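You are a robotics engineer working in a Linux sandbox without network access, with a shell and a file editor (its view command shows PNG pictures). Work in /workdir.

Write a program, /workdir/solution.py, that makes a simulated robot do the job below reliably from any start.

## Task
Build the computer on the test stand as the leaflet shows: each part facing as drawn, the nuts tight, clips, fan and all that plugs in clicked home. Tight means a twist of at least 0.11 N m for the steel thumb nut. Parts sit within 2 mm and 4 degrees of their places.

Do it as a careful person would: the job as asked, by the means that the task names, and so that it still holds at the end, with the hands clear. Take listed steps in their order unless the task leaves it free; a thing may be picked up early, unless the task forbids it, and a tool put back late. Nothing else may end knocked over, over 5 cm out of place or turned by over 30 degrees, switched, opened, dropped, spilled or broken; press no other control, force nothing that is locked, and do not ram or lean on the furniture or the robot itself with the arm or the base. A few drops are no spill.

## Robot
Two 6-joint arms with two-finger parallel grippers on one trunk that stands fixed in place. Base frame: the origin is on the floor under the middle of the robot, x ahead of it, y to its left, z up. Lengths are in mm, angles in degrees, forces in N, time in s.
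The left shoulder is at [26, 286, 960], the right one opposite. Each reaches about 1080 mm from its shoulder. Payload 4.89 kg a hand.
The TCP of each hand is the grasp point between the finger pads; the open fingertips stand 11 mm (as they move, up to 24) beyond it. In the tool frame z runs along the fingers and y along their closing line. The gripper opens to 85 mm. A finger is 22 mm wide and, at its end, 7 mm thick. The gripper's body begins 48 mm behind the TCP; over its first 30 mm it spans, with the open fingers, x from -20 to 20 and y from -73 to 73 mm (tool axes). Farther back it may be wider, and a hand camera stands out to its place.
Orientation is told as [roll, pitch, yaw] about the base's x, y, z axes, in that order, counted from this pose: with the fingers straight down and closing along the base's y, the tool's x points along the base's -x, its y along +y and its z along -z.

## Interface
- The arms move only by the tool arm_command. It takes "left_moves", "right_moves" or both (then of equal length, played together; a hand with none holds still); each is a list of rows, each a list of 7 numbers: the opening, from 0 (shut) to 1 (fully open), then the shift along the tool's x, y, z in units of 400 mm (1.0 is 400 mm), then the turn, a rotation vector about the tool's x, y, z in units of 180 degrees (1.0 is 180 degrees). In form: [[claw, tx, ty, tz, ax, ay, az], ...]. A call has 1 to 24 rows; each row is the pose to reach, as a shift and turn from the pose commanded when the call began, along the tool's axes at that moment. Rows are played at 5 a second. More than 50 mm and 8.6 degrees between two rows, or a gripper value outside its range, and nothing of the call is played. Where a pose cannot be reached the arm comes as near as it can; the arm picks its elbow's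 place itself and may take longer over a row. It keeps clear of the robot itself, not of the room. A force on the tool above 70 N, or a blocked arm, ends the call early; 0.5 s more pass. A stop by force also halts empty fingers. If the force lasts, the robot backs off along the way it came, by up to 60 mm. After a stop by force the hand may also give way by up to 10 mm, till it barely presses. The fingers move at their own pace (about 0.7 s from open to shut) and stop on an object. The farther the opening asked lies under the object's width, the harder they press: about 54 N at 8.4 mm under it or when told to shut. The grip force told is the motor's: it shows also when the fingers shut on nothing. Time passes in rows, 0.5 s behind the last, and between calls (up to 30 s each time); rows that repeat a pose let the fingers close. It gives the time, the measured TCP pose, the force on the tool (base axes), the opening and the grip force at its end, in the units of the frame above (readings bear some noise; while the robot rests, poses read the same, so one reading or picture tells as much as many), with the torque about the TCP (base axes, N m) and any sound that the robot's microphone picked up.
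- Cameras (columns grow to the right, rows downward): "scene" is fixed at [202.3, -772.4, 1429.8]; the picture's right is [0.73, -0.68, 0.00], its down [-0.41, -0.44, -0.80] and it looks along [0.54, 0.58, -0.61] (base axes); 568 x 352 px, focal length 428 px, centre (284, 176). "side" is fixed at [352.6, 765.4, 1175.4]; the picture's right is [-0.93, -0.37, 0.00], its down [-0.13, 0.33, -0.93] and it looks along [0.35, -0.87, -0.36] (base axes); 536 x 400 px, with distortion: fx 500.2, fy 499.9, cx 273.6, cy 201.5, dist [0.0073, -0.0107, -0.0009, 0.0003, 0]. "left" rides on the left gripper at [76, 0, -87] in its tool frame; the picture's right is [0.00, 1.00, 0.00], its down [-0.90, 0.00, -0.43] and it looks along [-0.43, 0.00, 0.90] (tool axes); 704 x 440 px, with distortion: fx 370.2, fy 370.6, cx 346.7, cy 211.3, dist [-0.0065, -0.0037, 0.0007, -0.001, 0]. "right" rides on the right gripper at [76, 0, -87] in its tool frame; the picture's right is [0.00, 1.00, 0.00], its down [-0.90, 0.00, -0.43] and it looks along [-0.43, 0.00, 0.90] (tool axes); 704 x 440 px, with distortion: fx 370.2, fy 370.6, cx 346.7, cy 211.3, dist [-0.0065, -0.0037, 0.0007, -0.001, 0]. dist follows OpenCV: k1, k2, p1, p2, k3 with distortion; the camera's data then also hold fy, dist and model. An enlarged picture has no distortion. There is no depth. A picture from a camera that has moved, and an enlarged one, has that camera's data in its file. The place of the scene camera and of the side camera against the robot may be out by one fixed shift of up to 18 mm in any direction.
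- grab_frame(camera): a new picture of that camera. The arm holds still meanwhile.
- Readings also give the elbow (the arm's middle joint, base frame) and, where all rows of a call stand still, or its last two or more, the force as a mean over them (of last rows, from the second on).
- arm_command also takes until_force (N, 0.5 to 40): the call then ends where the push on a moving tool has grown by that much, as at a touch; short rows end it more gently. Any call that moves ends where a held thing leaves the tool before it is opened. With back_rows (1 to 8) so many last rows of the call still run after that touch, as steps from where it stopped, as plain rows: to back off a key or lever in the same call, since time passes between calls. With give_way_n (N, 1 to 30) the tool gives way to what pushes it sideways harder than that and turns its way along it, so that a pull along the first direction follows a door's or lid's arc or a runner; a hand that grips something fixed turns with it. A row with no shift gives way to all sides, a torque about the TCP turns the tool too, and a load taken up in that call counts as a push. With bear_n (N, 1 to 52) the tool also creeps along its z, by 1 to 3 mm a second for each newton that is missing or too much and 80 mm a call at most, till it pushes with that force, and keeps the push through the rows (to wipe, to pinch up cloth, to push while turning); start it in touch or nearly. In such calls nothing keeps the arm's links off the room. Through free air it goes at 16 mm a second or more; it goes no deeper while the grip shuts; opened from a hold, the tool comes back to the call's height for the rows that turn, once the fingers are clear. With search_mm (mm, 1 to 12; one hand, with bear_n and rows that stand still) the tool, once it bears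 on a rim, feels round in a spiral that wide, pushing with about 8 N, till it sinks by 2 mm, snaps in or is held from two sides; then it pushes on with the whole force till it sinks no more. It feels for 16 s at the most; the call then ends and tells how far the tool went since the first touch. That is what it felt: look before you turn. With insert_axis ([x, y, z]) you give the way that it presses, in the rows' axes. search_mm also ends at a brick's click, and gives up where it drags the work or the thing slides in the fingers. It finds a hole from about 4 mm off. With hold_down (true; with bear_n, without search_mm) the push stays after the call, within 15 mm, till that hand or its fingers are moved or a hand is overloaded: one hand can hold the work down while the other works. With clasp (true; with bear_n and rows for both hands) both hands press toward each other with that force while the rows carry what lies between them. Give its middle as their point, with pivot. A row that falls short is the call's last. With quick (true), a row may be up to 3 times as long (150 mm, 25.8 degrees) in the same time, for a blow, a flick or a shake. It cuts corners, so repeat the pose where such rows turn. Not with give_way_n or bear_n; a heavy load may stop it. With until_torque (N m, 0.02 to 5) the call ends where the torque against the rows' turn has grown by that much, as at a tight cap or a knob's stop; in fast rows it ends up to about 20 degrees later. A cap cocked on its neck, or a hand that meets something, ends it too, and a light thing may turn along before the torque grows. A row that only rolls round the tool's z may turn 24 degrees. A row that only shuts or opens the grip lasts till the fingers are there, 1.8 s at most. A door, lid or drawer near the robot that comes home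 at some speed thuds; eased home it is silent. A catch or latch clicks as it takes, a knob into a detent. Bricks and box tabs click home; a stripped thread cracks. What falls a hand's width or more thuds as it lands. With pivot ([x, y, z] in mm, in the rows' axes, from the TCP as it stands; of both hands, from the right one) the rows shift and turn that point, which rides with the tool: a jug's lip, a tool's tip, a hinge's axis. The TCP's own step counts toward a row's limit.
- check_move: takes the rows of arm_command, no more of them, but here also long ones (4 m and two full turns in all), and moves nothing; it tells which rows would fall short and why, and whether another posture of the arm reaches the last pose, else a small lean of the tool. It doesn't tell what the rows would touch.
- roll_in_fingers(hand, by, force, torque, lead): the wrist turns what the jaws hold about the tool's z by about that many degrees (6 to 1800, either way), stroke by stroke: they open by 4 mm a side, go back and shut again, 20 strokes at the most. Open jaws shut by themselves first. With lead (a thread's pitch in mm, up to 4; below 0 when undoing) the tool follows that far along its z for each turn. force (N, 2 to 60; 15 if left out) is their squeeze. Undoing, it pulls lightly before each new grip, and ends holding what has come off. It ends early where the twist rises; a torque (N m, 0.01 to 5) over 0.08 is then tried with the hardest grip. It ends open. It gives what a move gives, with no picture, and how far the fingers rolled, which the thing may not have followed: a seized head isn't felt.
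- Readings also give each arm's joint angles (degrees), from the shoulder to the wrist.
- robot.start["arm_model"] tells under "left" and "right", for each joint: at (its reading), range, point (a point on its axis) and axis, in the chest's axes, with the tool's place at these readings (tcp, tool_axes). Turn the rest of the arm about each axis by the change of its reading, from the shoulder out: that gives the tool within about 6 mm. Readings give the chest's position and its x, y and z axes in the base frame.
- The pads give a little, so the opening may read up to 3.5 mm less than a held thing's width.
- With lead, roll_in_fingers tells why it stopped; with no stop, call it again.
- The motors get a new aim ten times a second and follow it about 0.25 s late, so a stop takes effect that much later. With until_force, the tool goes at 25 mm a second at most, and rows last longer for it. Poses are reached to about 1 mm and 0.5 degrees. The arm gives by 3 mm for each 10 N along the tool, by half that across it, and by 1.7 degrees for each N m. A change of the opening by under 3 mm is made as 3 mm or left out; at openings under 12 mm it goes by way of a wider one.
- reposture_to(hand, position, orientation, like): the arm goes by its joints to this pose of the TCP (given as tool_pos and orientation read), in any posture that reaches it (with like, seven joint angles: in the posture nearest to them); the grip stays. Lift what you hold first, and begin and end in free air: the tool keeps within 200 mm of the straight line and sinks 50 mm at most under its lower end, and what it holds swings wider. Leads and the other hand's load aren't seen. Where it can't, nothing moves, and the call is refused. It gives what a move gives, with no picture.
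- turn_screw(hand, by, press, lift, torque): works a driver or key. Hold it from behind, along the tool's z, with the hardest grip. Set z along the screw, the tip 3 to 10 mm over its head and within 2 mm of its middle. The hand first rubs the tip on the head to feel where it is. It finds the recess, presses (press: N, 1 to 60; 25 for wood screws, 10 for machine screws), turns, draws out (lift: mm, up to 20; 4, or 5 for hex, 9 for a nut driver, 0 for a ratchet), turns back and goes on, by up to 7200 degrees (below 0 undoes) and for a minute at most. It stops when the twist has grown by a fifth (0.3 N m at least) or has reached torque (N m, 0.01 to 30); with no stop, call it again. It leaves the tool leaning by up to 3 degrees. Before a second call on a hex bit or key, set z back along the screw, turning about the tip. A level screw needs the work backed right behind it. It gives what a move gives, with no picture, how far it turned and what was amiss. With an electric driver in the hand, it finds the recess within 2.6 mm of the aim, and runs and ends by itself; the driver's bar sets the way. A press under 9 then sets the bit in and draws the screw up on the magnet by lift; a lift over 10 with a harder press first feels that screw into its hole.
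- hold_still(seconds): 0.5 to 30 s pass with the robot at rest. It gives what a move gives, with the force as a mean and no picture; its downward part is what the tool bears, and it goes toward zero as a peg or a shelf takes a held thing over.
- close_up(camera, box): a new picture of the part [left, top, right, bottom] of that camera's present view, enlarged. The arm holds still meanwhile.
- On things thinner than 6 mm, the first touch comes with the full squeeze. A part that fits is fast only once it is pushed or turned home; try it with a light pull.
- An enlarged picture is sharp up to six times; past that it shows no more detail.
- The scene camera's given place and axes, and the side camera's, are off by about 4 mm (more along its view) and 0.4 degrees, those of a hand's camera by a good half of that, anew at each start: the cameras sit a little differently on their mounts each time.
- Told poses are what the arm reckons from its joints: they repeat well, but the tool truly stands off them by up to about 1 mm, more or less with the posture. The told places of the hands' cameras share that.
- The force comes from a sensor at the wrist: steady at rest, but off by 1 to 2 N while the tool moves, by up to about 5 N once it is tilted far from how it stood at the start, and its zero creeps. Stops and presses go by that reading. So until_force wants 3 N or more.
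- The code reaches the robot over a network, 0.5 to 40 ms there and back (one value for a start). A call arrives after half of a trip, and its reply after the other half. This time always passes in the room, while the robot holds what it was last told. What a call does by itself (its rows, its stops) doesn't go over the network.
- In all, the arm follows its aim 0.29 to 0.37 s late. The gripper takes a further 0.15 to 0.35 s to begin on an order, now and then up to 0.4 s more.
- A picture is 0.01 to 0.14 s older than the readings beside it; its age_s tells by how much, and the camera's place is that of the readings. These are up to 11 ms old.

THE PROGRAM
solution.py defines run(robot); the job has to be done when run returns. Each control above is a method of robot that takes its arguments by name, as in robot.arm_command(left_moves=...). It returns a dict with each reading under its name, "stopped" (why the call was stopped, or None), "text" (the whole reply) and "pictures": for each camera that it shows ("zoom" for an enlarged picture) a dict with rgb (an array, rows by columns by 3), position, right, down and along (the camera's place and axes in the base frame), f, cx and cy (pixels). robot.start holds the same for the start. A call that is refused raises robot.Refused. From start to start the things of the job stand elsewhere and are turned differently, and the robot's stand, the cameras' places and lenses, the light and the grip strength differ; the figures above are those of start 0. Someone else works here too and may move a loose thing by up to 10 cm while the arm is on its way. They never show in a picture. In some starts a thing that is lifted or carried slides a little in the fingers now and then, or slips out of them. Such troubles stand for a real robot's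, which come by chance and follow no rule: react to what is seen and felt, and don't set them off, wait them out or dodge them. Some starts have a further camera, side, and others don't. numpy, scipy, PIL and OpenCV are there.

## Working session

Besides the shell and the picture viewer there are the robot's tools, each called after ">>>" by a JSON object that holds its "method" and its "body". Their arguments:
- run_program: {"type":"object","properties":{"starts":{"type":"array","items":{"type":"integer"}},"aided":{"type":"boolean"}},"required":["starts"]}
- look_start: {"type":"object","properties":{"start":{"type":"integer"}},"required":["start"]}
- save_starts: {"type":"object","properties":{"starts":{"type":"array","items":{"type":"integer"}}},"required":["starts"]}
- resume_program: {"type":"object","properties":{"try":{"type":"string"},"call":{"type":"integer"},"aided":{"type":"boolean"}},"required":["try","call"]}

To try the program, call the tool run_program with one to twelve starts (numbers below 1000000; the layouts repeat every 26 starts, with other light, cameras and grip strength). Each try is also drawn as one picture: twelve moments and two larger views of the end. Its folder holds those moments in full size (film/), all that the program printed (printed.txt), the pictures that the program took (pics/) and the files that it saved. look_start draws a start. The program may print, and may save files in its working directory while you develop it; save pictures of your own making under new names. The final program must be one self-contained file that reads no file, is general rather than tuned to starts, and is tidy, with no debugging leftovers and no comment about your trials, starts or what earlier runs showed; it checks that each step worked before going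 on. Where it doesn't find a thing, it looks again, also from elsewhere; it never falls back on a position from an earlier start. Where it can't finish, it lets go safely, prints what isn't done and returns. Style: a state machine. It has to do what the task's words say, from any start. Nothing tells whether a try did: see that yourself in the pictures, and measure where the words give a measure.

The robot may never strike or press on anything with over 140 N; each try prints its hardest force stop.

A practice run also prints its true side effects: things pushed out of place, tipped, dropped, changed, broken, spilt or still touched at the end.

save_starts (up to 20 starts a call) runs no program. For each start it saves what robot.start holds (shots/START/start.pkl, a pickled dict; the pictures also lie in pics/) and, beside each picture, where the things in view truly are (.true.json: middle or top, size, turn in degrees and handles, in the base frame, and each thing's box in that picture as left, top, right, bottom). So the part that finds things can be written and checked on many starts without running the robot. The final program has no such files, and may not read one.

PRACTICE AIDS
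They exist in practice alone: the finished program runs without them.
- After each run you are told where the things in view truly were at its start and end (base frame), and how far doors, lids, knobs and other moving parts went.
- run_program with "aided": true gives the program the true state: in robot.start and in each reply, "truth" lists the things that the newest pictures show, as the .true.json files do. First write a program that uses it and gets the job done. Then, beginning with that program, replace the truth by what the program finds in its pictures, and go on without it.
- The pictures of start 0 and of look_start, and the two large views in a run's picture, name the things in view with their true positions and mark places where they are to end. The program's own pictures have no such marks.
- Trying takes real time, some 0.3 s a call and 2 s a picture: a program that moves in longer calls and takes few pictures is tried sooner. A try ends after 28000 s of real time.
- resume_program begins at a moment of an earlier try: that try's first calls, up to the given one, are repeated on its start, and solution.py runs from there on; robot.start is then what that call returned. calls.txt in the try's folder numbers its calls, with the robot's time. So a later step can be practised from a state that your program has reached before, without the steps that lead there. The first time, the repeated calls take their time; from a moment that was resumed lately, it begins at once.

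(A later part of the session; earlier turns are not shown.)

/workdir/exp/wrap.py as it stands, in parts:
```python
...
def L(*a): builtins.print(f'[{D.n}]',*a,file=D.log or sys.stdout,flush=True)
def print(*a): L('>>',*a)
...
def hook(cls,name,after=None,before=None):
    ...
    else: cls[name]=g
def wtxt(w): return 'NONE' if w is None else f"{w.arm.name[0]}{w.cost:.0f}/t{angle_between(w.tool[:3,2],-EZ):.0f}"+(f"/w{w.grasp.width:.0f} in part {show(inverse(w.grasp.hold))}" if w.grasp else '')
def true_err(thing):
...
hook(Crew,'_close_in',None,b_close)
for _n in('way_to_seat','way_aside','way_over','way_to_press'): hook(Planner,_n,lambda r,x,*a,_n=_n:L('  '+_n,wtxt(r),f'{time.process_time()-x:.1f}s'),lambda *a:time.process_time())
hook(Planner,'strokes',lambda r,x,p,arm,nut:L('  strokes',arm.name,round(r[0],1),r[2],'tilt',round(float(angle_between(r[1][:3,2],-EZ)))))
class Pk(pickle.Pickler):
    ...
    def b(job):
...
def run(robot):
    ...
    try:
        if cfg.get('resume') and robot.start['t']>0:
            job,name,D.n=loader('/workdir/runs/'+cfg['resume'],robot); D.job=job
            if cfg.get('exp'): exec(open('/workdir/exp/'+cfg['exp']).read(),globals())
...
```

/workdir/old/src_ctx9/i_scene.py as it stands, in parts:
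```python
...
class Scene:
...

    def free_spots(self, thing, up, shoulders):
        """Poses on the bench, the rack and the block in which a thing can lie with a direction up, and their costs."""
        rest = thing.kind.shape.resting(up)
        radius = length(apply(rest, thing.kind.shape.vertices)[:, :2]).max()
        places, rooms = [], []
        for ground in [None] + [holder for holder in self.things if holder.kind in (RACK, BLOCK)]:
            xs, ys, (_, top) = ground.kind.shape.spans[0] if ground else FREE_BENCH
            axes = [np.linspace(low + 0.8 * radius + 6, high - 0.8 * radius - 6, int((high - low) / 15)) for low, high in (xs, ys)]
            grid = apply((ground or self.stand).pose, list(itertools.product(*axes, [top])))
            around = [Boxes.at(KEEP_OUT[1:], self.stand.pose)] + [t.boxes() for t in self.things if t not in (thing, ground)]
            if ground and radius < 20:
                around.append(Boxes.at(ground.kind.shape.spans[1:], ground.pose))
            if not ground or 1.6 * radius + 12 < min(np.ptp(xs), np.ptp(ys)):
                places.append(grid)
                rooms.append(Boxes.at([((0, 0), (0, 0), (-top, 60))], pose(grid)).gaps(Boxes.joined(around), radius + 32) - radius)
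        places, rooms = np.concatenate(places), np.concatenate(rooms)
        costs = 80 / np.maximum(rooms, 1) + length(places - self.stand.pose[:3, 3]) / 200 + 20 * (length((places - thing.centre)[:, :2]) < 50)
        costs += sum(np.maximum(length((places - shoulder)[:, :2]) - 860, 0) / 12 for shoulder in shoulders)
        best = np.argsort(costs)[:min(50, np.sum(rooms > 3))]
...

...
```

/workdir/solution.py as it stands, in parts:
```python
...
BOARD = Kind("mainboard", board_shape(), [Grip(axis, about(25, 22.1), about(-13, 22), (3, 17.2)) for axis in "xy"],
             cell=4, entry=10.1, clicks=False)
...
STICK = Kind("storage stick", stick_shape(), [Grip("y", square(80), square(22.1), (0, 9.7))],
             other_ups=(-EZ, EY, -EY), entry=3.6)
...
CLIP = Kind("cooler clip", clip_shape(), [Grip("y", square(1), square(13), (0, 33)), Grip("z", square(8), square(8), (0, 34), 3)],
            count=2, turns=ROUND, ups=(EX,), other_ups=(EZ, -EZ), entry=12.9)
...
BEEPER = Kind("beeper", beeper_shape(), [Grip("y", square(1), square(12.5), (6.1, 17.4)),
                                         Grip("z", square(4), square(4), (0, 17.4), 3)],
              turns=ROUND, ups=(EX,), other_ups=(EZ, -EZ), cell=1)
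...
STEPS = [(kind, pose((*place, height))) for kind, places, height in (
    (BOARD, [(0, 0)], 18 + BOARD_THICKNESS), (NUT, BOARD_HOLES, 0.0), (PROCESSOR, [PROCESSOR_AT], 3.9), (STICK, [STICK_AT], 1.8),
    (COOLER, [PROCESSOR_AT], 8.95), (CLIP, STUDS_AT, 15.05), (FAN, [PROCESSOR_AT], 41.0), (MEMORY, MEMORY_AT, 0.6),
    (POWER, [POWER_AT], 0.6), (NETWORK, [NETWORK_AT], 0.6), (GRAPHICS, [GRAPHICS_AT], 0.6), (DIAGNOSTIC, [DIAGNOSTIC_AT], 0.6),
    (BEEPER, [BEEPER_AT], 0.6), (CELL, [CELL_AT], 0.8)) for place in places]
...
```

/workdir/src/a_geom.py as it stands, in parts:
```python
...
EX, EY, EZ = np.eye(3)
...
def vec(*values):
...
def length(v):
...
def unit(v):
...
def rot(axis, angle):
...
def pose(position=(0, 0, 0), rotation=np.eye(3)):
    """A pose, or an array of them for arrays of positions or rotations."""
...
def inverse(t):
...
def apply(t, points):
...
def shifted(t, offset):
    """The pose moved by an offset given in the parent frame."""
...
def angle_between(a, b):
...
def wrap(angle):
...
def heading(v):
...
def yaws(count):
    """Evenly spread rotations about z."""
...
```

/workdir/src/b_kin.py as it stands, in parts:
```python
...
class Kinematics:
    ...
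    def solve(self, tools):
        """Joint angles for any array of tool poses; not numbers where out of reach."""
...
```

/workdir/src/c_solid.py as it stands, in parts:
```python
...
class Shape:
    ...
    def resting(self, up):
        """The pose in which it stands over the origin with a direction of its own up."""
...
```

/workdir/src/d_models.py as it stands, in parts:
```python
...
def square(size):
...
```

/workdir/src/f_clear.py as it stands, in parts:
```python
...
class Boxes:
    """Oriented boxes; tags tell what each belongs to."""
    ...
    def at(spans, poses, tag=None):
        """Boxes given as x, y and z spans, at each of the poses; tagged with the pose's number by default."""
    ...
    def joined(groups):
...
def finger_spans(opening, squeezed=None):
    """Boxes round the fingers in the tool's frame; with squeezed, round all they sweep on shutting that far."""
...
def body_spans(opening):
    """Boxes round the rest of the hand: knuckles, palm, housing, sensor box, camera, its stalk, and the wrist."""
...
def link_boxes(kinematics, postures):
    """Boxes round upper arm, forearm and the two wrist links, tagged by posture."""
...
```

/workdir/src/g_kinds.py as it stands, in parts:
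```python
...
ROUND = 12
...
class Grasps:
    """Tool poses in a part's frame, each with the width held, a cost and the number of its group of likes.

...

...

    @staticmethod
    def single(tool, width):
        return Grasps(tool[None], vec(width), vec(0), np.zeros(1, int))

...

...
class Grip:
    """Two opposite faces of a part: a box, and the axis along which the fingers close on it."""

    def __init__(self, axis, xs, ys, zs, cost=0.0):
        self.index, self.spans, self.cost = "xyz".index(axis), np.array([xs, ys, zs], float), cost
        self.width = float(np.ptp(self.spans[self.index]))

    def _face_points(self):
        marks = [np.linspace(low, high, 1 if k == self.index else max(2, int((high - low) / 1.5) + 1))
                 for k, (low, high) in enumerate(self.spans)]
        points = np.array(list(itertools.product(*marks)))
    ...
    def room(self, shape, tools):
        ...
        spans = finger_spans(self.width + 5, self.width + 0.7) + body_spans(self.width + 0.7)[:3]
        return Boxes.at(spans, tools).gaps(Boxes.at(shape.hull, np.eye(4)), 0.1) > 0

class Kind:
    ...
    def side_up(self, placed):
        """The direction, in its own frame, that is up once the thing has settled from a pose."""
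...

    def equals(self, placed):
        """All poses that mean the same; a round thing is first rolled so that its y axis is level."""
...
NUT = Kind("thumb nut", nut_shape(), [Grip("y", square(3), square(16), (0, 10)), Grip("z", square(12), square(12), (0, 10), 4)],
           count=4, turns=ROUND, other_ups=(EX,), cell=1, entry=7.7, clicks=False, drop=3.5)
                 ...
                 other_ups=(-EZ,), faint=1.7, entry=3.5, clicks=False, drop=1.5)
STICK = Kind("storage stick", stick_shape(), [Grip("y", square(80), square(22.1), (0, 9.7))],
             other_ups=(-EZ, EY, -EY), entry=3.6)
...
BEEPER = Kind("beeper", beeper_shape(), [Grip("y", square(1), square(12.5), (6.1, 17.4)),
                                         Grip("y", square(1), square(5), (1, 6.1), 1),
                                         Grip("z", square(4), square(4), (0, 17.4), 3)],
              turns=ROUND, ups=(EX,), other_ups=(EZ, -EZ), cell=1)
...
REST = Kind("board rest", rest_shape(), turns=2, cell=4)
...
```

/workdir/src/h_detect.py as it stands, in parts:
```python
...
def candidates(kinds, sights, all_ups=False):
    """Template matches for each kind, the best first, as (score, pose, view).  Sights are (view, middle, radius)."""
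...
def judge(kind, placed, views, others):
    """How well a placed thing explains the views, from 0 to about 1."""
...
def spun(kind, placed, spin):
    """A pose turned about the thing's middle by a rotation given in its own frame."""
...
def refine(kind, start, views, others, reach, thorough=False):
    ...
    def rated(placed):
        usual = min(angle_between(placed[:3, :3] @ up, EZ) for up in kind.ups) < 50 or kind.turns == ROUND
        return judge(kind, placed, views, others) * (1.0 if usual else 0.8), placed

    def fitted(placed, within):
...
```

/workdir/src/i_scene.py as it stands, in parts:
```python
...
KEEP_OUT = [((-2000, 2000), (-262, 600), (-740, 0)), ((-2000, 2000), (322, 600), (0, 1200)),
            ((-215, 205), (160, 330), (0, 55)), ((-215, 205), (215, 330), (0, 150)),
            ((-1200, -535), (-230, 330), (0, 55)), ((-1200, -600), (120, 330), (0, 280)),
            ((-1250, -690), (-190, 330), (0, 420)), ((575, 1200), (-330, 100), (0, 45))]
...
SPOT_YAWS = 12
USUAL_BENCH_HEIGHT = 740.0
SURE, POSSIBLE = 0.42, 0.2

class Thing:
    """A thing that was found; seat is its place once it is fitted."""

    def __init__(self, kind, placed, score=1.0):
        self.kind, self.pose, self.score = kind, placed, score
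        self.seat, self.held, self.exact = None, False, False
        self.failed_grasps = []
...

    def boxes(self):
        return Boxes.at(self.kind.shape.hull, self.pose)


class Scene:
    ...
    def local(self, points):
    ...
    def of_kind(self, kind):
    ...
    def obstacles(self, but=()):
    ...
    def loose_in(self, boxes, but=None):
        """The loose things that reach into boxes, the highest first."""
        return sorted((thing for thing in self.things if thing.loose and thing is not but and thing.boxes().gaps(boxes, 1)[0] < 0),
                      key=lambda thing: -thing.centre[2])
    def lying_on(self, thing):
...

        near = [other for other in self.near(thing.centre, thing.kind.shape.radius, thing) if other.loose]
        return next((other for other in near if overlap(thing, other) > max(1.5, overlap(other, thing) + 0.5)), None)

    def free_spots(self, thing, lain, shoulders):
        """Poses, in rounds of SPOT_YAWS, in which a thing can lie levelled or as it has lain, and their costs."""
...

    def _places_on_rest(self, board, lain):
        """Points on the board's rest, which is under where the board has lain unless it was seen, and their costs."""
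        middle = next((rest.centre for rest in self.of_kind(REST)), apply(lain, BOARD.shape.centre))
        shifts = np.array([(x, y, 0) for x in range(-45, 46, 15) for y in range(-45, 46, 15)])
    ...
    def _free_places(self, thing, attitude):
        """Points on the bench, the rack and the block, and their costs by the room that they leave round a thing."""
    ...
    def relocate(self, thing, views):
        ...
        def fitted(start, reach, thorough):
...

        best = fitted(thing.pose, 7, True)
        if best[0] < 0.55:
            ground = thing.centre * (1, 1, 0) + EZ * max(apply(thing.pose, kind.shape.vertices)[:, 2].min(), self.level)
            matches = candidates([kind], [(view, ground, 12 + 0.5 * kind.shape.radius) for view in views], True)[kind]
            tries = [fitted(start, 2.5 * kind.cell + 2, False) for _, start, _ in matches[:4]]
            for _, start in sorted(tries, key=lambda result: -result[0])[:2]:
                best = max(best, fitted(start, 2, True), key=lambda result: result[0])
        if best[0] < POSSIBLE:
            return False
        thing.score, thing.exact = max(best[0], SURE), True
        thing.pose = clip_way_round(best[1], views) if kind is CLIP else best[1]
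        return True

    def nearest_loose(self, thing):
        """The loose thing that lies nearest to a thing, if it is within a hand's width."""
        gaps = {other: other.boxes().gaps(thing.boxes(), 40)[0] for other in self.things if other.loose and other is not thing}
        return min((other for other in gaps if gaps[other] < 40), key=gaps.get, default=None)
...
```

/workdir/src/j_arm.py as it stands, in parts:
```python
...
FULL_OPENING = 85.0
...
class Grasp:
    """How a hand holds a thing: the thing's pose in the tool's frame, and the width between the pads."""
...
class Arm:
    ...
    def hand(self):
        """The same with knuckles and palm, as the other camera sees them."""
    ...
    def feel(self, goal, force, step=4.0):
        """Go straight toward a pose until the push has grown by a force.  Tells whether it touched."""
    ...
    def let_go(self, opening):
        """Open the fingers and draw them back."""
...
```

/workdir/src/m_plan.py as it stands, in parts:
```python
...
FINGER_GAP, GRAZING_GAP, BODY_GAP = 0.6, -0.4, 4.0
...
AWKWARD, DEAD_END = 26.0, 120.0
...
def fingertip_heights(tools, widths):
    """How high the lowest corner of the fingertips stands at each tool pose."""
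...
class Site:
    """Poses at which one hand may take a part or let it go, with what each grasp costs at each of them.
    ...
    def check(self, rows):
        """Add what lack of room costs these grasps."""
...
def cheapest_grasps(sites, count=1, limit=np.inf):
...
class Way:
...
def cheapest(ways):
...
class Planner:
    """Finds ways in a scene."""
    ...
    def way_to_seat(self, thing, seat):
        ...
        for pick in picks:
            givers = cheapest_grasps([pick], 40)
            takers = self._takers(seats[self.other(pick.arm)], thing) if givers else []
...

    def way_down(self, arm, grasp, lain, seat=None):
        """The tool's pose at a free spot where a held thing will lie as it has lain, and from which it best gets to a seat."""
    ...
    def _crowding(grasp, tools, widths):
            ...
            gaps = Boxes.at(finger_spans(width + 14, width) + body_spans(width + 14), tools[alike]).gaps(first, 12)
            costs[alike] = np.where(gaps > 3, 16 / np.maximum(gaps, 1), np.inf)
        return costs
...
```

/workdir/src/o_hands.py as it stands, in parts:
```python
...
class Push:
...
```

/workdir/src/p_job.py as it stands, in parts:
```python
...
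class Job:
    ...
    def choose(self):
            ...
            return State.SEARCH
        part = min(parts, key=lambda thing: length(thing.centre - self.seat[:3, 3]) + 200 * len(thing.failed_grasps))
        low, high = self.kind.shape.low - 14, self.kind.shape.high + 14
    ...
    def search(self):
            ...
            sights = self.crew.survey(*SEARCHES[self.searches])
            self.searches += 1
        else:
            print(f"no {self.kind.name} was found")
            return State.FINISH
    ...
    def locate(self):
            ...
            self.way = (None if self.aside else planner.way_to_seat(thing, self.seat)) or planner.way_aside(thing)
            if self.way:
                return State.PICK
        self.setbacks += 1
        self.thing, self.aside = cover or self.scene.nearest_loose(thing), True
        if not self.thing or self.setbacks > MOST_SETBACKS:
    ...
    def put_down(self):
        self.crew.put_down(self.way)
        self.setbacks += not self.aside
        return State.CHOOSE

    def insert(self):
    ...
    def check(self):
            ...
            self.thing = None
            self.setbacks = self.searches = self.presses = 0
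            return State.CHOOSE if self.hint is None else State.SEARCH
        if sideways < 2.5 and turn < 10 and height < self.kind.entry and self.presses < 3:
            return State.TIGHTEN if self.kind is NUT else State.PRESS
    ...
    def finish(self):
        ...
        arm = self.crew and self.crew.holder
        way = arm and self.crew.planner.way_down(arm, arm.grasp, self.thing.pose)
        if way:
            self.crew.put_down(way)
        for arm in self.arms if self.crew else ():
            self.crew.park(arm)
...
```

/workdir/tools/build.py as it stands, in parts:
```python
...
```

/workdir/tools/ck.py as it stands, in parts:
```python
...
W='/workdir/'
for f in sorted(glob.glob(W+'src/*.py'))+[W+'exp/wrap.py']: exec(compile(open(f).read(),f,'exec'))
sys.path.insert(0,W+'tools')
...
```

```bash
cd /workdir; export OMP_NUM_THREADS=1; cat > /tmp/b.py <<'E'
import sys; sys.path.insert(0,'/workdir/tools')
from t_plan import *
def upto(s,n):
    sc=scene_of(s); B=sc.stand.pose; arms=arms_of(s); pl=Planner(sc,arms); board=B@STEPS[0][1]
    for kind,seat in ([(BOARD,np.eye(4))]+STEPS[1:])[:n]:
        C=[t for t in sc.of_kind(kind) if t.loose]
        if C: C[0].pose=C[0].seat=board@seat
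    return sc,arms,pl,board
if __name__=='__main__':
  sc,arms,pl,board=upto(3,8)
  for t in sc.of_kind(CLIP): print(sc.local(t.centre),txt(pl.way_aside(t)),txt(pl.way_to_seat(t,board@STEPS[8][1])),txt(pl.way_to_seat(t,board@STEPS[9][1])))
  sc,arms,pl,board=upto(8,17); t=sc.of_kind(BEEPER)[0]; seat=board@STEPS[17][1]; G=BEEPER.grasps
  t.pose=pose(apply(sc.stand.pose,vec(0,-170,0)))@BEEPER.shape.resting(EX)
  print(np.unique(G.widths,return_counts=True))
  for a in arms:
    gv=cheapest_grasps([pl.pick_site(a,t)],40); print(a.name,[(round(c),int(G.widths[r]),round(float(angle_between(G.tools[r,:3,2],-EZ))),round(G.tools[r,2,3],1)) for c,r in gv][::2])
    tk=pl._takers(pl.seat_site(pl.other(a),t,seat,G),t); c,T,W=map(np.array,zip(*tk)); print(len(tk),c.min(),c.max())
    print([np.isfinite(pl._crowding(Grasp(t,inverse(G.tools[r]),G.widths[r]),T,W)).sum() for _,r in gv])
E
python /tmp/b.py
```

```text
[-414.31970044 -180.53151796    8.30591806] NONE NONE r30/t30/w13
[-160.51500406  -36.19849205    6.75689474] l7/t0/w13 l21/t30/w13 r21/t30/w13
(array([ 5. , 12.5, 17.4]), array([  18, 4182, 3848]))
left [(9, 12, 90, np.float64(11.7)), (9, 12, 90, np.float64(11.8)), (10, 12, 80, np.float64(15.7)), (10, 12, 80, np.float64(15.7)), (10, 12, 100, np.float64(7.8)), (10, 12, 100, np.float64(7.8)), (10, 12, 90, np.float64(6.8)), (10, 12, 90, np.float64(16.8)), (10, 12, 80, np.float64(10.7)), (10, 12, 90, np.float64(6.8)), (10, 12, 90, np.float64(16.8)), (11, 12, 80, np.float64(10.7)), (11, 12, 100, np.float64(12.8)), (11, 12, 100, np.float64(12.8)), (12, 12, 70, np.float64(17.4)), (12, 12, 80, np.float64(20.8)), (12, 17, 90, np.float64(8.7)), (12, 17, 90, np.float64(8.7)), (12, 17, 90, np.float64(8.7)), (12, 17, 90, np.float64(8.7))]
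240 8.016889569154054 10.584108277764468
[np.int64(0), np.int64(0), np.int64(0), np.int64(0), np.int64(0), np.int64(0), np.int64(0), np.int64(0), np.int64(0), np.int64(0), np.int64(0), np.int64(0), np.int64(0), np.int64(0), np.int64(0), np.int64(0), np.int64(0), np.int64(0), np.int64(0), np.int64(0), np.int64(0), np.int64(0), np.int64(0), np.int64(0), np.int64(0), np.int64(0), np.int64(0), np.int64(0), np.int64(0), np.int64(0), np.int64(0), np.int64(0), np.int64(0), np.int64(0), np.int64(0), np.int64(0), np.int64(0), np.int64(0), np.int64(0), np.int64(0)]
right [(9, 12, 90, np.float64(11.8)), (10, 12, 80, np.float64(15.7)), (10, 12, 100, np.float64(7.8)), (10, 12, 90, np.float64(6.8)), (10, 12, 90, np.float64(11.7)), (10, 12, 90, np.float64(16.8)), (10, 12, 80, np.float64(10.7)), (10, 12, 100, np.float64(12.8)), (11, 12, 80, np.float64(15.7)), (11, 12, 100, np.float64(7.8)), (11, 12, 90, np.float64(6.7)), (11, 12, 90, np.float64(16.8)), (11, 12, 80, np.float64(10.7)), (12, 12, 100, np.float64(12.8)), (12, 12, 110, np.float64(6.1)), (12, 12, 70, np.float64(17.4)), (12, 12, 80, np.float64(20.8)), (12, 17, 90, np.float64(8.7)), (12, 17, 90, np.float64(8.7)), (12, 17, 90, np.float64(8.7))]
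240 10.538104135673088 12.398750011412925
[np.int64(0), np.int64(0), np.int64(0), np.int64(0), np.int64(0), np.int64(0), np.int64(0), np.int64(0), np.int64(0), np.int64(0), np.int64(0), np.int64(0), np.int64(0), np.int64(0), np.int64(0), np.int64(0), np.int64(0), np.int64(0), np.int64(0), np.int64(0), np.int64(0), np.int64(0), np.int64(0), np.int64(0), np.int64(0), np.int64(0), np.int64(0), np.int64(0), np.int64(0), np.int64(0), np.int64(0), np.int64(0), np.int64(0), np.int64(0), np.int64(0), np.int64(0), np.int64(0), np.int64(0), np.int64(0), np.int64(0)]
```

```bash
cd /workdir; export OMP_NUM_THREADS=1; python - <<'E'
import sys; sys.path.insert(0,'tools'); from ed import *
sub('g_kinds.py','''    """Two opposite faces of a part: a box, and the axis along which the fingers close on it."""

    def __init__(self, axis, xs, ys, zs, cost=0.0):
        self.index, self.spans, self.cost = "xyz".index(axis), np.array([xs, ys, zs], float), cost
''','''    """Two opposite faces of a part: a box, and the axis along which the fingers close on it.

    spare is a span along z that the fingers leave free for the other hand.
    """

    def __init__(self, axis, xs, ys, zs, cost=0.0, spare=None):
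        self.index, self.spans, self.cost = "xyz".index(axis), np.array([xs, ys, zs], float), cost
        self.spare = [(square(40), square(40), spare)] if spare else []
''')
sub('g_kinds.py','Boxes.at(shape.hull, np.eye(4)), 0.1)','Boxes.at(list(shape.hull) + self.spare, np.eye(4)), 0.1)')
sub('g_kinds.py','''Grip("y", square(1), square(5), (1, 6.1), 1),
''','''Grip("y", square(1), square(12.5), (6.1, 8.7), -4, spare=(10.5, 18)),
                                         Grip("y", square(1), square(12.5), (12.7, 17.4), -3, spare=(0, 12.7)),
''')
sub('g_kinds.py','''[Grip("y", square(80), square(22.1), (0, 9.7))],''','''[Grip("y", square(80), square(22.1), (0, 9.7)),
                                              Grip("x", square(80), square(22.1), (0, 6.9), 4)],''')
sub('m_plan.py','np.where(gaps > 3, 16 / np.maximum(gaps, 1), np.inf)','np.where(gaps > 2.2, 16 / np.maximum(gaps, 1), np.inf)')
between('i_scene.py','''    def free_spots(''','''    def _places_on_rest''','''    def free_spots(self, thing, up, shoulders):
        """Poses, in rounds of SPOT_YAWS, in which a thing can lie with a direction of its own up, and their costs."""
        attitude = thing.kind.shape.resting(up)
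        places, costs = self._places_on_rest(thing) if thing.kind is BOARD else self._free_places(thing, attitude)
        costs += sum(np.maximum(length((places - shoulder)[:, :2]) - 860, 0) / 12 for shoulder in shoulders)
        best = []
        for k in np.argsort(costs)[:np.isfinite(costs).sum()]:
            if len(best) < 50 and np.sum(length(places[best] - places[k]) < 70) < (50 if thing.kind is BOARD else 8):
                best.append(k)
        spots = pose(places[best, None], self.stand.pose[:3, :3] @ yaws(SPOT_YAWS)) @ attitude
        spots, costs = spots.reshape(-1, 4, 4), np.repeat(costs[best], SPOT_YAWS)
        if thing.kind is BOARD:
            around = [Boxes.at(KEEP_OUT[1:], self.stand.pose)] + [t.boxes() for t in self.things if t.kind not in (BOARD, REST)]
            gaps = Boxes.at(BOARD.shape.hull[:2], spots).gaps(Boxes.joined(around), 6)
            costs += np.where(gaps > 1, 6 / np.maximum(gaps, 1), np.inf)
        return spots, costs

''')
sub('i_scene.py','def _places_on_rest(self, board, lain):','def _places_on_rest(self, board):')
sub('i_scene.py','apply(lain, BOARD.shape.centre))','board.centre)')
between('m_plan.py','''    def way_down(self''','''    @staticmethod
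    def _unhandiness''','''    def _ways_down(self, arm, grasp, up):
        """For each yaw the best way to a free spot, as (way, the thing's pose there); fingers that stand out let it fall a little."""
        thing = grasp.thing
        spots, costs = self.scene.free_spots(thing, up, [user.kinematics.base for user in self.arms])
        if not len(spots):
            return []
        grounds = np.min(spots[:, 2, :3] @ thing.kind.shape.vertices.T, axis=1) + spots[:, 2, 3]
        falls = np.maximum(grounds + 0.3 - fingertip_heights(spots @ inverse(grasp.hold), grasp.width), 0)
        site = Site(arm, Grasps.single(inverse(grasp.hold), grasp.width), shifted(spots, falls[:, None] * EZ),
                    self.scene.obstacles([thing]), self.scene.level, 20, 20, GRAZING_GAP)
        site.check(np.arange(1))
        costs = np.where(falls < 15, site.costs[0] + costs + falls, np.inf)
        best = costs.reshape(-1, SPOT_YAWS).argmin(0) * SPOT_YAWS + np.arange(SPOT_YAWS)
        return [(Way(costs[k], arm, site.tools[0, k], grasp), spots[k]) for k in best if np.isfinite(costs[k])]

    def way_down(self, arm, grasp, lain, seat=None):
        """The way to a free spot where a held thing will lie as it has lain, and from which it best gets to a seat.

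        A nut that stood on its rim is let go leaning, so that it falls flat.
        """
        thing, up = grasp.thing, grasp.thing.kind.side_up(lain)
        ups = [up, lain[2, :3]] if grasp.exact and angle_between(up, lain[2, :3]) > 8 else [lain[2, :3], up]
        if thing.kind is NUT and abs(up[2]) < 0.5:
            ups, seat = [unit(up + 1.3 * EZ), unit(up - 1.3 * EZ)] + ups, None
        ways = next(filter(None, (self._ways_down(arm, grasp, side) for side in ups)), [])
        if seat is not None:
            seats = {user: self.seat_site(user, thing, seat, thing.kind.grasps) for user in self.arms}
            for way, spot in ways:
                picks = [self.pick_site(user, thing, spot) for user in self.arms]
                onward = self._direct(picks, seats, thing)
                way.cost += min(onward.cost, 60) if onward else DEAD_END + self._unhandiness(picks, spot, seat, thing)
        return cheapest(way for way, _ in ways)

''')
E
cat > /tmp/c.py <<'E'
import sys; sys.path.insert(0,'/tmp')
from b import *
sc,arms,pl,board=upto(3,8)
for t in sc.of_kind(CLIP): print(sc.local(t.centre),txt(pl.way_aside(t)))
sc,arms,pl,board=upto(8,17); t=sc.of_kind(BEEPER)[0]; seat=board@STEPS[17][1]
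t.pose=pose(apply(sc.stand.pose,vec(0,-170,0)))@BEEPER.shape.resting(EX); w=pl.way_to_seat(t,seat); print(txt(w),w and w.grasp.hold.round(1))
if w: w.arm.grasp=w.grasp; h=pl.way_on(w.arm,seat); print(txt(h),h.grasp.hold.round(1))
sc,arms,pl,board=upto(7,2); t=sc.of_kind(NUT)[1]; seat=board@STEPS[2][1]; print(STEPS[2][1][:3,3],[sc.local(a.kinematics.base) for a in arms]); G=NUT.grasps
for a in arms:
    site=pl.seat_site(a,t,seat,G); ok=np.isfinite(site.costs)&(G.widths>15)[:,None]; T=site.tools[ok]; O=site.obstacles
    f=Boxes.at(finger_spans(20,16),T).gaps(O,5); b=Boxes.at(body_spans(29),T).gaps(O,12); l=link_boxes(a.kinematics,a.kinematics.solve(T)).gaps(O,12)
    k=np.argsort(-np.minimum(f,np.minimum(b,l)-3))[:6]
    for j in k: z=sc.stand.pose[:3,:3].T@T[j,:3,2]; print(a.name,round(float(angle_between(z,-EZ))),round(float(heading(z))),f[j].round(1),b[j].round(1),l[j].round(1))
    print('min tilt',angle_between(T[:,:3,2],-EZ).min(), 'f ok',(f>.6).sum(),'b ok',(b>4).sum(),'l ok',(l>4).sum(),len(T))
E
python /tmp/c.py
```

```text
[-414.31970044 -180.53151796    8.30591806] l6/t0/w13
[-160.51500406  -36.19849205    6.75689474] l7/t0/w13
l31/t0/w12 [[-0.   0.   1.   0.6]
 [-0.  -1.   0.   0. ]
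 [ 1.   0.   0.  21.6]
 [ 0.   0.   0.   1. ]]
r19/t48/w12 [[-0.5  0.9 -0.  -2.5]
 [ 0.9  0.5  0.  -0. ]
 [ 0.  -0.  -1.  37.2]
 [ 0.   0.   0.   1. ]]
[-103.   83.    0.] [array([-589.16286255, -854.91333318,  223.33027916]), array([ 250.77967193, -853.35155313,  233.03659184])]
left 40 60 -2.1 3.6 12.0
left 40 60 -2.1 2.1 12.0
left 40 60 -2.1 4.7 12.0
left 40 60 -2.1 4.7 12.0
left 40 60 -2.1 3.6 12.0
left 40 60 -2.1 2.1 12.0
min tilt 40.33090345649239 f ok 0 b ok 28 l ok 900 1266
right 30 90 -2.0 7.7 12.0
right 30 90 -2.0 6.2 12.0
right 30 90 -2.0 7.7 12.0
right 30 90 -2.0 4.2 12.0
right 30 90 -2.0 7.7 12.0
right 30 90 -2.0 6.2 12.0
min tilt 20.764511457255747 f ok 0 b ok 480 l ok 3016 4168
```

```bash
cd /workdir; grep -n -B1 -A28 "^def colour_features" src/e_fit.py | cut -c1-170; grep -n -A24 "^def colour_quality" src/e_fit.py | cut -c1-170;  grep -n -A12 "^def colour_match" src/*.py | cut -c1-170
```

```text
9-
10:def colour_features(rgb):
11-    """Log brightness, and two colour ratios that shading leaves alone."""
12-    logs = np.log(np.maximum(np.asarray(rgb, np.float32), 0) + np.float32(12))
13-    red, green, blue = logs[..., 0], logs[..., 1], logs[..., 2]
14-    return np.stack([(red + green + blue) / 3, red - green, (red + green) / 2 - blue], -1)
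15-
16-
17-class View:
18-    """One undistorted picture with its camera; camera is the pose of right, down and along."""
19-
20-    def __init__(self, rgb, focal, centre, camera, gain):
21-        self.rgb, self.focal, self.centre, self.camera, self.gain = rgb, focal, np.asarray(centre, float), camera, gain
22-        self.height, self.width = rgb.shape[:2]
23-        self.blockers = []
24-        self.tool = None
25-
26-    @property
27-    def position(self):
28-        return self.camera[:3, 3]
29-
30-    def project(self, points):
31-        local = (np.asarray(points, float) - self.position) @ self.camera[:3, :3]
32-        depth = local[..., 2]
33-        return self.centre + self.focal * local[..., :2] / np.maximum(depth, 1.0)[..., None], depth
34-
35-    def rays(self, pixels):
36-        flat = (np.asarray(pixels, float) - self.centre) / self.focal
37-        return np.concatenate([flat, np.ones(flat.shape[:-1] + (1,))], -1) @ self.camera[:3, :3].T
38-
282:def colour_quality(shape, placed, views, others=()):
283-    """How well the faces of a placed shape show their colours, from 0 to 1; small patches count much."""
284-    colours, matches = [np.zeros((0, 3))], [np.zeros(0)]
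285-    for view in views:
286-        corners = np.clip(view.project(apply(placed, shape.corners))[0], 0, (view.width - 1, view.height - 1))
287-        xs, ys = np.linspace(corners.min(0), corners.max(0), 36).T
288-        pixels = np.stack(np.meshgrid(xs, ys), -1).reshape(-1, 2)
289-        _, owner, colour, normal = trace([(shape, placed)] + list(others) + view.blockers, view, pixels)
290-        seen = owner == 0
291-        if seen.any() and np.ptp(corners, axis=0).min() > 2:
292-            colours.append(colour[seen])
293-            matches.append(colour_match(view.sample(pixels[seen], 1), expected_features(colour[seen], normal[seen])))
294-    _, patch, sizes = np.unique(np.concatenate(colours), axis=0, return_inverse=True, return_counts=True)
295-    if not len(sizes):
296-        return 0.0
297-    means = np.bincount(patch.ravel(), np.concatenate(matches)) / sizes
298-    return float(np.exp(np.average(np.log(0.1 + 0.9 * means), weights=np.sqrt(sizes))))
src/e_fit.py:92:def colour_match(seen, expected):
src/e_fit.py-93-    """From 1 for a colour as expected down to 0."""
src/e_fit.py-94-    brightness, warm, yellow, shade, gloss, slack = (expected[..., k] for k in range(6))
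src/e_fit.py-95-    tint = np.hypot(warm, yellow)
src/e_fit.py-96-    scale = np.clip((seen[..., 1] * warm + seen[..., 2] * yellow) / np.maximum(tint ** 2, 1e-3), 0.6, 1.3)
src/e_fit.py-97-    off_colour = ((seen[..., 1] - scale * warm) ** 2 + (seen[..., 2] - scale * yellow) ** 2) / (0.1 * (slack + tint)) ** 2
src/e_fit.py-98-    gap = np.abs(np.clip(seen[..., 0], DARK, BRIGHT) - np.clip(brightness, DARK, BRIGHT))
src/e_fit.py-99-    off_brightness = (np.maximum((gap - gloss) / shade - 0.15, 0) / 0.33) ** 2
src/e_fit.py-100-    return np.exp(-0.5 * np.minimum(off_colour + off_brightness, 30))
src/e_fit.py-101-
src/e_fit.py-102-
src/e_fit.py-103-class EdgeSamples:
src/e_fit.py-104-    """Points on the edges that a placed shape shows in a view, with the evidence found across each."""
```

```bash
cd /workdir; sed -n 78,91p src/e_fit.py | cut -c1-190
```

```text
    def sample(self, pixels, stride=1):
        grid = pixels.astype(np.float32).reshape(len(pixels), -1, 2)
        values = cv2.remap(self.features(stride), grid, None, cv2.INTER_LINEAR, borderMode=cv2.BORDER_REPLICATE)
        return values.reshape(pixels.shape[:-1] + (3,))


def expected_features(colour, normal):
    """Features of a surface colour under light from above, and how much its shade, gloss and tint may vary."""
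    lit = np.clip(normal[..., 2:], 0, 1)
    shade = 1.7 - 0.7 * lit
    glossy, deep = (np.all(colour == special, -1, keepdims=True) for special in (STEEL, HOLE))
    return np.concatenate([colour_features(colour * (0.62 + 0.38 * lit)), shade, 0.3 * glossy, shade + 5 * deep], -1)
```

```bash
cd /workdir; export OMP_NUM_THREADS=1; python - <<'E'
import sys; sys.path.insert(0,'tools'); from ed import *
sub('e_fit.py','shade + 5 * deep]','shade + 0.7 * glossy + 5 * deep]')
sub('h_detect.py','''        usual = min(angle_between(placed[:3, :3] @ up, EZ) for up in kind.ups) < 50 or kind.turns == ROUND
        return judge(kind, placed, views, others) * (1.0 if usual else 0.8), placed
''','''        return judge(kind, placed, views, others) * kind.likelihood(placed), placed
''')
sub('g_kinds.py','''    def equals(self, placed):''','''    def likelihood(self, placed):
        """Less than 1 for a side up that is rare."""
        if self is NUT:
            return 1.0 if abs(placed[2, 2]) > 0.6 else 0.6
        return 1.0 if self.turns == ROUND or max(placed[2, :3] @ up for up in self.ups) > 0.64 else 0.8

    def equals(self, placed):''')
between('i_scene.py','''        best = fitted(thing.pose, 7, True)''','''        thing.score, thing.exact =''','''        best = fitted(thing.pose, 7, True)
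        if best[0] < 0.55:
            ground = thing.centre * (1, 1, 0) + EZ * max(apply(thing.pose, kind.shape.vertices)[:, 2].min(), self.level)
            matches = candidates([kind], [(view, ground, 12 + 0.5 * kind.shape.radius) for view in views], True)[kind]
            starts = [start for _, start, _ in matches[:4]] + [shifted(thing.pose, rise * EZ) for rise in (7, -7)]
            starts += [spun(kind, best[1], rot(axis, lean)) for axis in (EX, EY, EZ) for lean in (18, -18) if abs(best[1][2, :3] @ axis) < 0.8]
            tries = [fitted(start, 2.5 * kind.cell + 2, False) for start in starts]
            for _, start in sorted(tries, key=lambda result: -result[0])[:2]:
                best = max(best, fitted(start, 2, True), key=lambda result: result[0])
        if best[0] < (POSSIBLE if thing.score >= SURE else LIKELY):
            return False
''')
sub('i_scene.py','SURE, POSSIBLE = 0.42, 0.2','SURE, LIKELY, POSSIBLE = 0.42, 0.28, 0.2')
sub('i_scene.py','''    """A thing that was found; seat is its place once it is fitted."""''','''    """A thing that was found; seat is its place once it is fitted, and stuck tells that no hand got at it."""''')
sub('i_scene.py','self.seat, self.held, self.exact = None, False, False','self.seat, self.held, self.exact, self.stuck = None, False, False, False')
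sub('i_scene.py','''    def boxes(self):
        return Boxes.at(self.kind.shape.hull, self.pose)
''','''    @property
    def movable(self):
        return self.loose and not self.stuck

    def boxes(self):
        return Boxes.at(self.kind.shape.hull, self.pose)
''')
sub('i_scene.py','if thing.loose and thing is not but and thing.boxes()','if thing.movable and thing is not but and thing.boxes()')
sub('i_scene.py','thing.kind.shape.radius, thing) if other.loose]','thing.kind.shape.radius, thing) if other.movable]')
sub('i_scene.py','if other.loose and other is not thing}','if other.movable and other is not thing}')
sub('p_job.py','200 * len(thing.failed_grasps))','200 * (len(thing.failed_grasps) + thing.stuck))')
sub('p_job.py','''            if self.way:
                return State.PICK
''','''            if self.way:
                return State.PICK
            thing.stuck = True
''')
sub('p_job.py','''            self.searches += 1
''','''            self.searches += 1
            self.scene.false_sightings.clear()
''')
sub('p_job.py','''        self.setbacks += not self.aside
''','''        self.setbacks += not self.aside
        self.scene.unstick()
''')
sub('p_job.py','''            self.setbacks = self.searches = self.presses = 0
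''','''            self.setbacks = self.searches = self.presses = 0
            self.scene.unstick()
''')
sub('i_scene.py','''    def nearest_loose(self''','''    def unstick(self):
        """Something has been taken away, so each thing deserves a new try."""
        for thing in self.things:
            thing.stuck = False

    def nearest_loose(self''')
between('p_job.py','''        way = arm and self.crew.planner.way_down''','''        for arm in self.arms if self.crew else ():''','''        if arm:
            self.crew.lay_off(arm)
''')
sub('o_hands.py','''    @staticmethod
    def _fit_held(''','''    def lay_off(self, arm):
        """Get rid of a held thing: on a free spot, or else gently on whatever is under it."""
        try:
            way = self.planner.way_down(arm, arm.grasp, arm.grasp.thing.pose)
            if way:
                self.put_down(way)
        finally:
            if arm.grasp:
                arm.feel(shifted(arm.aim, (self.scene.level - arm.aim[2, 3]) * EZ), TOUCH)
                arm.let_go(min(arm.opening + 12, FULL_OPENING))

    @staticmethod
    def _fit_held(''')
s=open('exp/wrap.py').read()
s=s.replace("    try:\n        if cfg.get('resume')","""    if cfg.get('steps'):
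        sig=lambda st:np.r_[st['left_tool_pos'],st['pictures']['scene']['position']]
        lay=cfg.get('layout') if robot.start['t']>0 else min(cfg['steps'],key=lambda k:np.abs(sig(pickle.load(open(f'/workdir/shots/{k}/start.pkl','rb')))-sig(robot.start)).sum())
        if cfg['steps'][lay]: STEPS[:]=[STEPS[k] for k in cfg['steps'][lay]]
        L('layout',lay,[k.name for k,_ in STEPS])
    try:
        if cfg.get('resume')""")
s=s.replace("(f\"/w{w.grasp.width:.0f} in part","(f\"/w{w.grasp.width:.0f}{'R'*(not w.grasp.exact)} in part")
s=s.replace("('way_to_seat','way_aside','way_over','way_to_press'): hook(Planner,_n,lambda r,x,*a,_n=_n:L('  '+_n,wtxt(r),f'{time.process_time()-x:.1f}s'),lambda *a:time.process_time())","('way_to_seat','way_aside','way_over','way_to_press'): hook(Planner,_n,lambda r,x,*a,_n=_n,**k:L('  '+_n,wtxt(r),f'{time.process_time()-x:.1f}s'),lambda *a,**k:time.process_time())")
open('exp/wrap.py','w').write(s)
E
cat > cfg.py <<'E'
stop_step=99
steps={0:[0,17,18,8],8:[0,17,18,5],10:[0,5,17,18],13:[0,17,18,6],4:[0,13,15,18],12:[0,13,1,5,7,8,9],9:[0,6,13,15,17],6:[0,13,1,17],1:[0,15,17,18],7:[0,5,7,8,10]}
E
python tools/build.py exp/wrap.py; cd tools; (python t_plan2.py $(seq 0 2 25) > /tmp/p0.txt 2>&1 & python t_plan2.py $(seq 1 2 25) > /tmp/p1.txt 2>&1; wait); cat /tmp/p0.txt /tmp/p1.txt | sort -n | sed 's/thum (0s)[^|]*|*//' | cut -c1-300 | awk 'NF>2'
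```

```text
3129 lines
0 10s beep FAIL (1s): NONE at[-143.  105.    5.]up[ 1.  0. -0.] near None NONE
4 9s aside powe NONE |  powe FAIL (0s): NONE at[140.  85.   5.]up[ 1.  0. -0.] near None NONE | grap (2s): r24/t40/w68R down r144/t40/w68[  12. -180.    8.] l18/t11/w57 over r10/t51/w6 in r3/t10/w6
5 7s main (0s): l6/t10/w22 down l32/t10/w22[-321.   23.   28.] l11/t20/w22 in l4/t21/w22 | 
6 4s  powe (1s): r23/t40/w56R down r32/t41/w56[ -17. -181.    5.] r24/t57/w52 in r6/t40/w52
7 23s main (0s): l7/t10/w22 down l45/t10/w22[-386.   13.   25.] r17/t41/w22 in r5/t41/w22 | thum FAIL (15s): l6/t0/w16 down l146/t1/w16[-153. -107.    9.] r7/t1/w16 down r142/t1/w16[-203. -181.   18.] l8/t1/w16 down l135/t1/w16[-123. -213.    5.] r8/t1/w16 down r135/t0/w16[-203. -181.   17.] l8/t0/w
8 10s  beep (6s): r12/t0/w17 down r135/t0/w17[  27. -166.    6.] r9/t0/w12 down r135/t1/w12[-107. -151.    6.] r9/t0/w12 down r135/t1/w12[  12. -151.    6.] l31/t1/w12 over r19/t45/w12 in r3/t1/w12
9 15s stor FAIL (1s): NONE at[463.  93.   3.]up[-0. -0.  1.] near powe l19/t40/w18 NONE at[463.  93.   3.]up[-0. -0.  1.] near None NONE | grap (1s): l7/t1/w57 over r13/t56/w13 over l10/t47/w6 in l3/t1/w6 | beep (6s): l9/t0/w12 down l139/t1/w12[ 147. -225.    6.] l9/t0/w12 down l138/t1/w12[ 207. -22
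10 7s main (0s): l6/t10/w22 down l32/t10/w22[-319.   21.   28.] l11/t20/w22 in l4/t21/w22 | 
12 7s  powe (1s): r14/t20/w36R down r30/t20/w36[  -2. -181.    5.] r24/t57/w52 in r6/t40/w52
15 6s powe (1s): r17/t30/w38R down r31/t30/w38[  70. -208.    5.] r24/t58/w52 in r6/t40/w52
16 8s  thum (2s): l7/t0/w16 down l25/t53/w16[-320. -167.   27.] r13/t18/w16 in r4/t30/w16
22 5s  powe (1s): r15/t10/w36R down r30/t10/w36[  -2. -181.    5.] r24/t56/w52 in r6/t40/w52
25 4s  netw (1s): r22/t40/w40R down r137/t40/w40[  12. -187.    4.] l17/t4/w44 over r9/t41/w72 in r3/t0/w72
```

```bash
cd /workdir; export OMP_NUM_THREADS=1; sed -i 's/givers = cheapest_grasps(\[pick\], 40)/givers = cheapest_grasps([pick], 70)/' src/m_plan.py; cat > /tmp/c.py <<'E'
import sys; sys.path.insert(0,'/tmp')
from b import *
sc,arms,pl,board=upto(9,6); t=sc.of_kind(STICK)[0]; a=arms[0]; G=STICK.grasps; v=t.centre-a.kinematics.base
print(np.unique(G.widths,return_counts=True),length(v[:2]),heading(v),heading(t.pose[:3,0]),t.pose.round(2),t.score)
site=pl.pick_site(a,t); T=site.tools[:,0]; fh=fingertip_heights(T,G.widths)-sc.level; e=a.kinematics.ease(T); tl=angle_between(T[:,:3,2],-EZ)
for w in np.unique(G.widths): m=(G.widths==w)&(tl<66); print(w,m.sum(),(m&(fh>.6)).sum(),(m&(e>0)).sum(),(m&(e>3)).sum(),np.isfinite(site.costs[m]).sum())
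E
python /tmp/c.py; cd tools; python t_plan2.py 8 9 | sed 's/thum (0s)[^|]*|*//' | cut -c1-400
```

```text
(array([22.1, 80. ]), array([9508, 5944])) 1040.7739098828808 -8.578598921420456 -72.87980167287704 [[ 2.90000e-01  9.60000e-01 -0.00000e+00  1.08913e+03]
 [-9.60000e-01  2.90000e-01  0.00000e+00  2.64750e+02]
 [-0.00000e+00 -0.00000e+00  1.00000e+00  7.39930e+02]
 [ 0.00000e+00  0.00000e+00  0.00000e+00  1.00000e+00]] 0.5800991211944319
22.1 3720 1860 0 0 0
80.0 2202 376 374 338 30
8 13s 
9 11s stor FAIL (1s): NONE at[463.  93.   3.]up[-0. -0.  1.] near powe l19/t40/w18 NONE at[463.  93.   3.]up[-0. -0.  1.] near None NONE | grap (1s): l7/t1/w57 over r13/t56/w13 over l10/t47/w6 in l3/t1/w6
```

```bash
cd /workdir; python tools/build.py exp/wrap.py
```

```text
3129 lines
```

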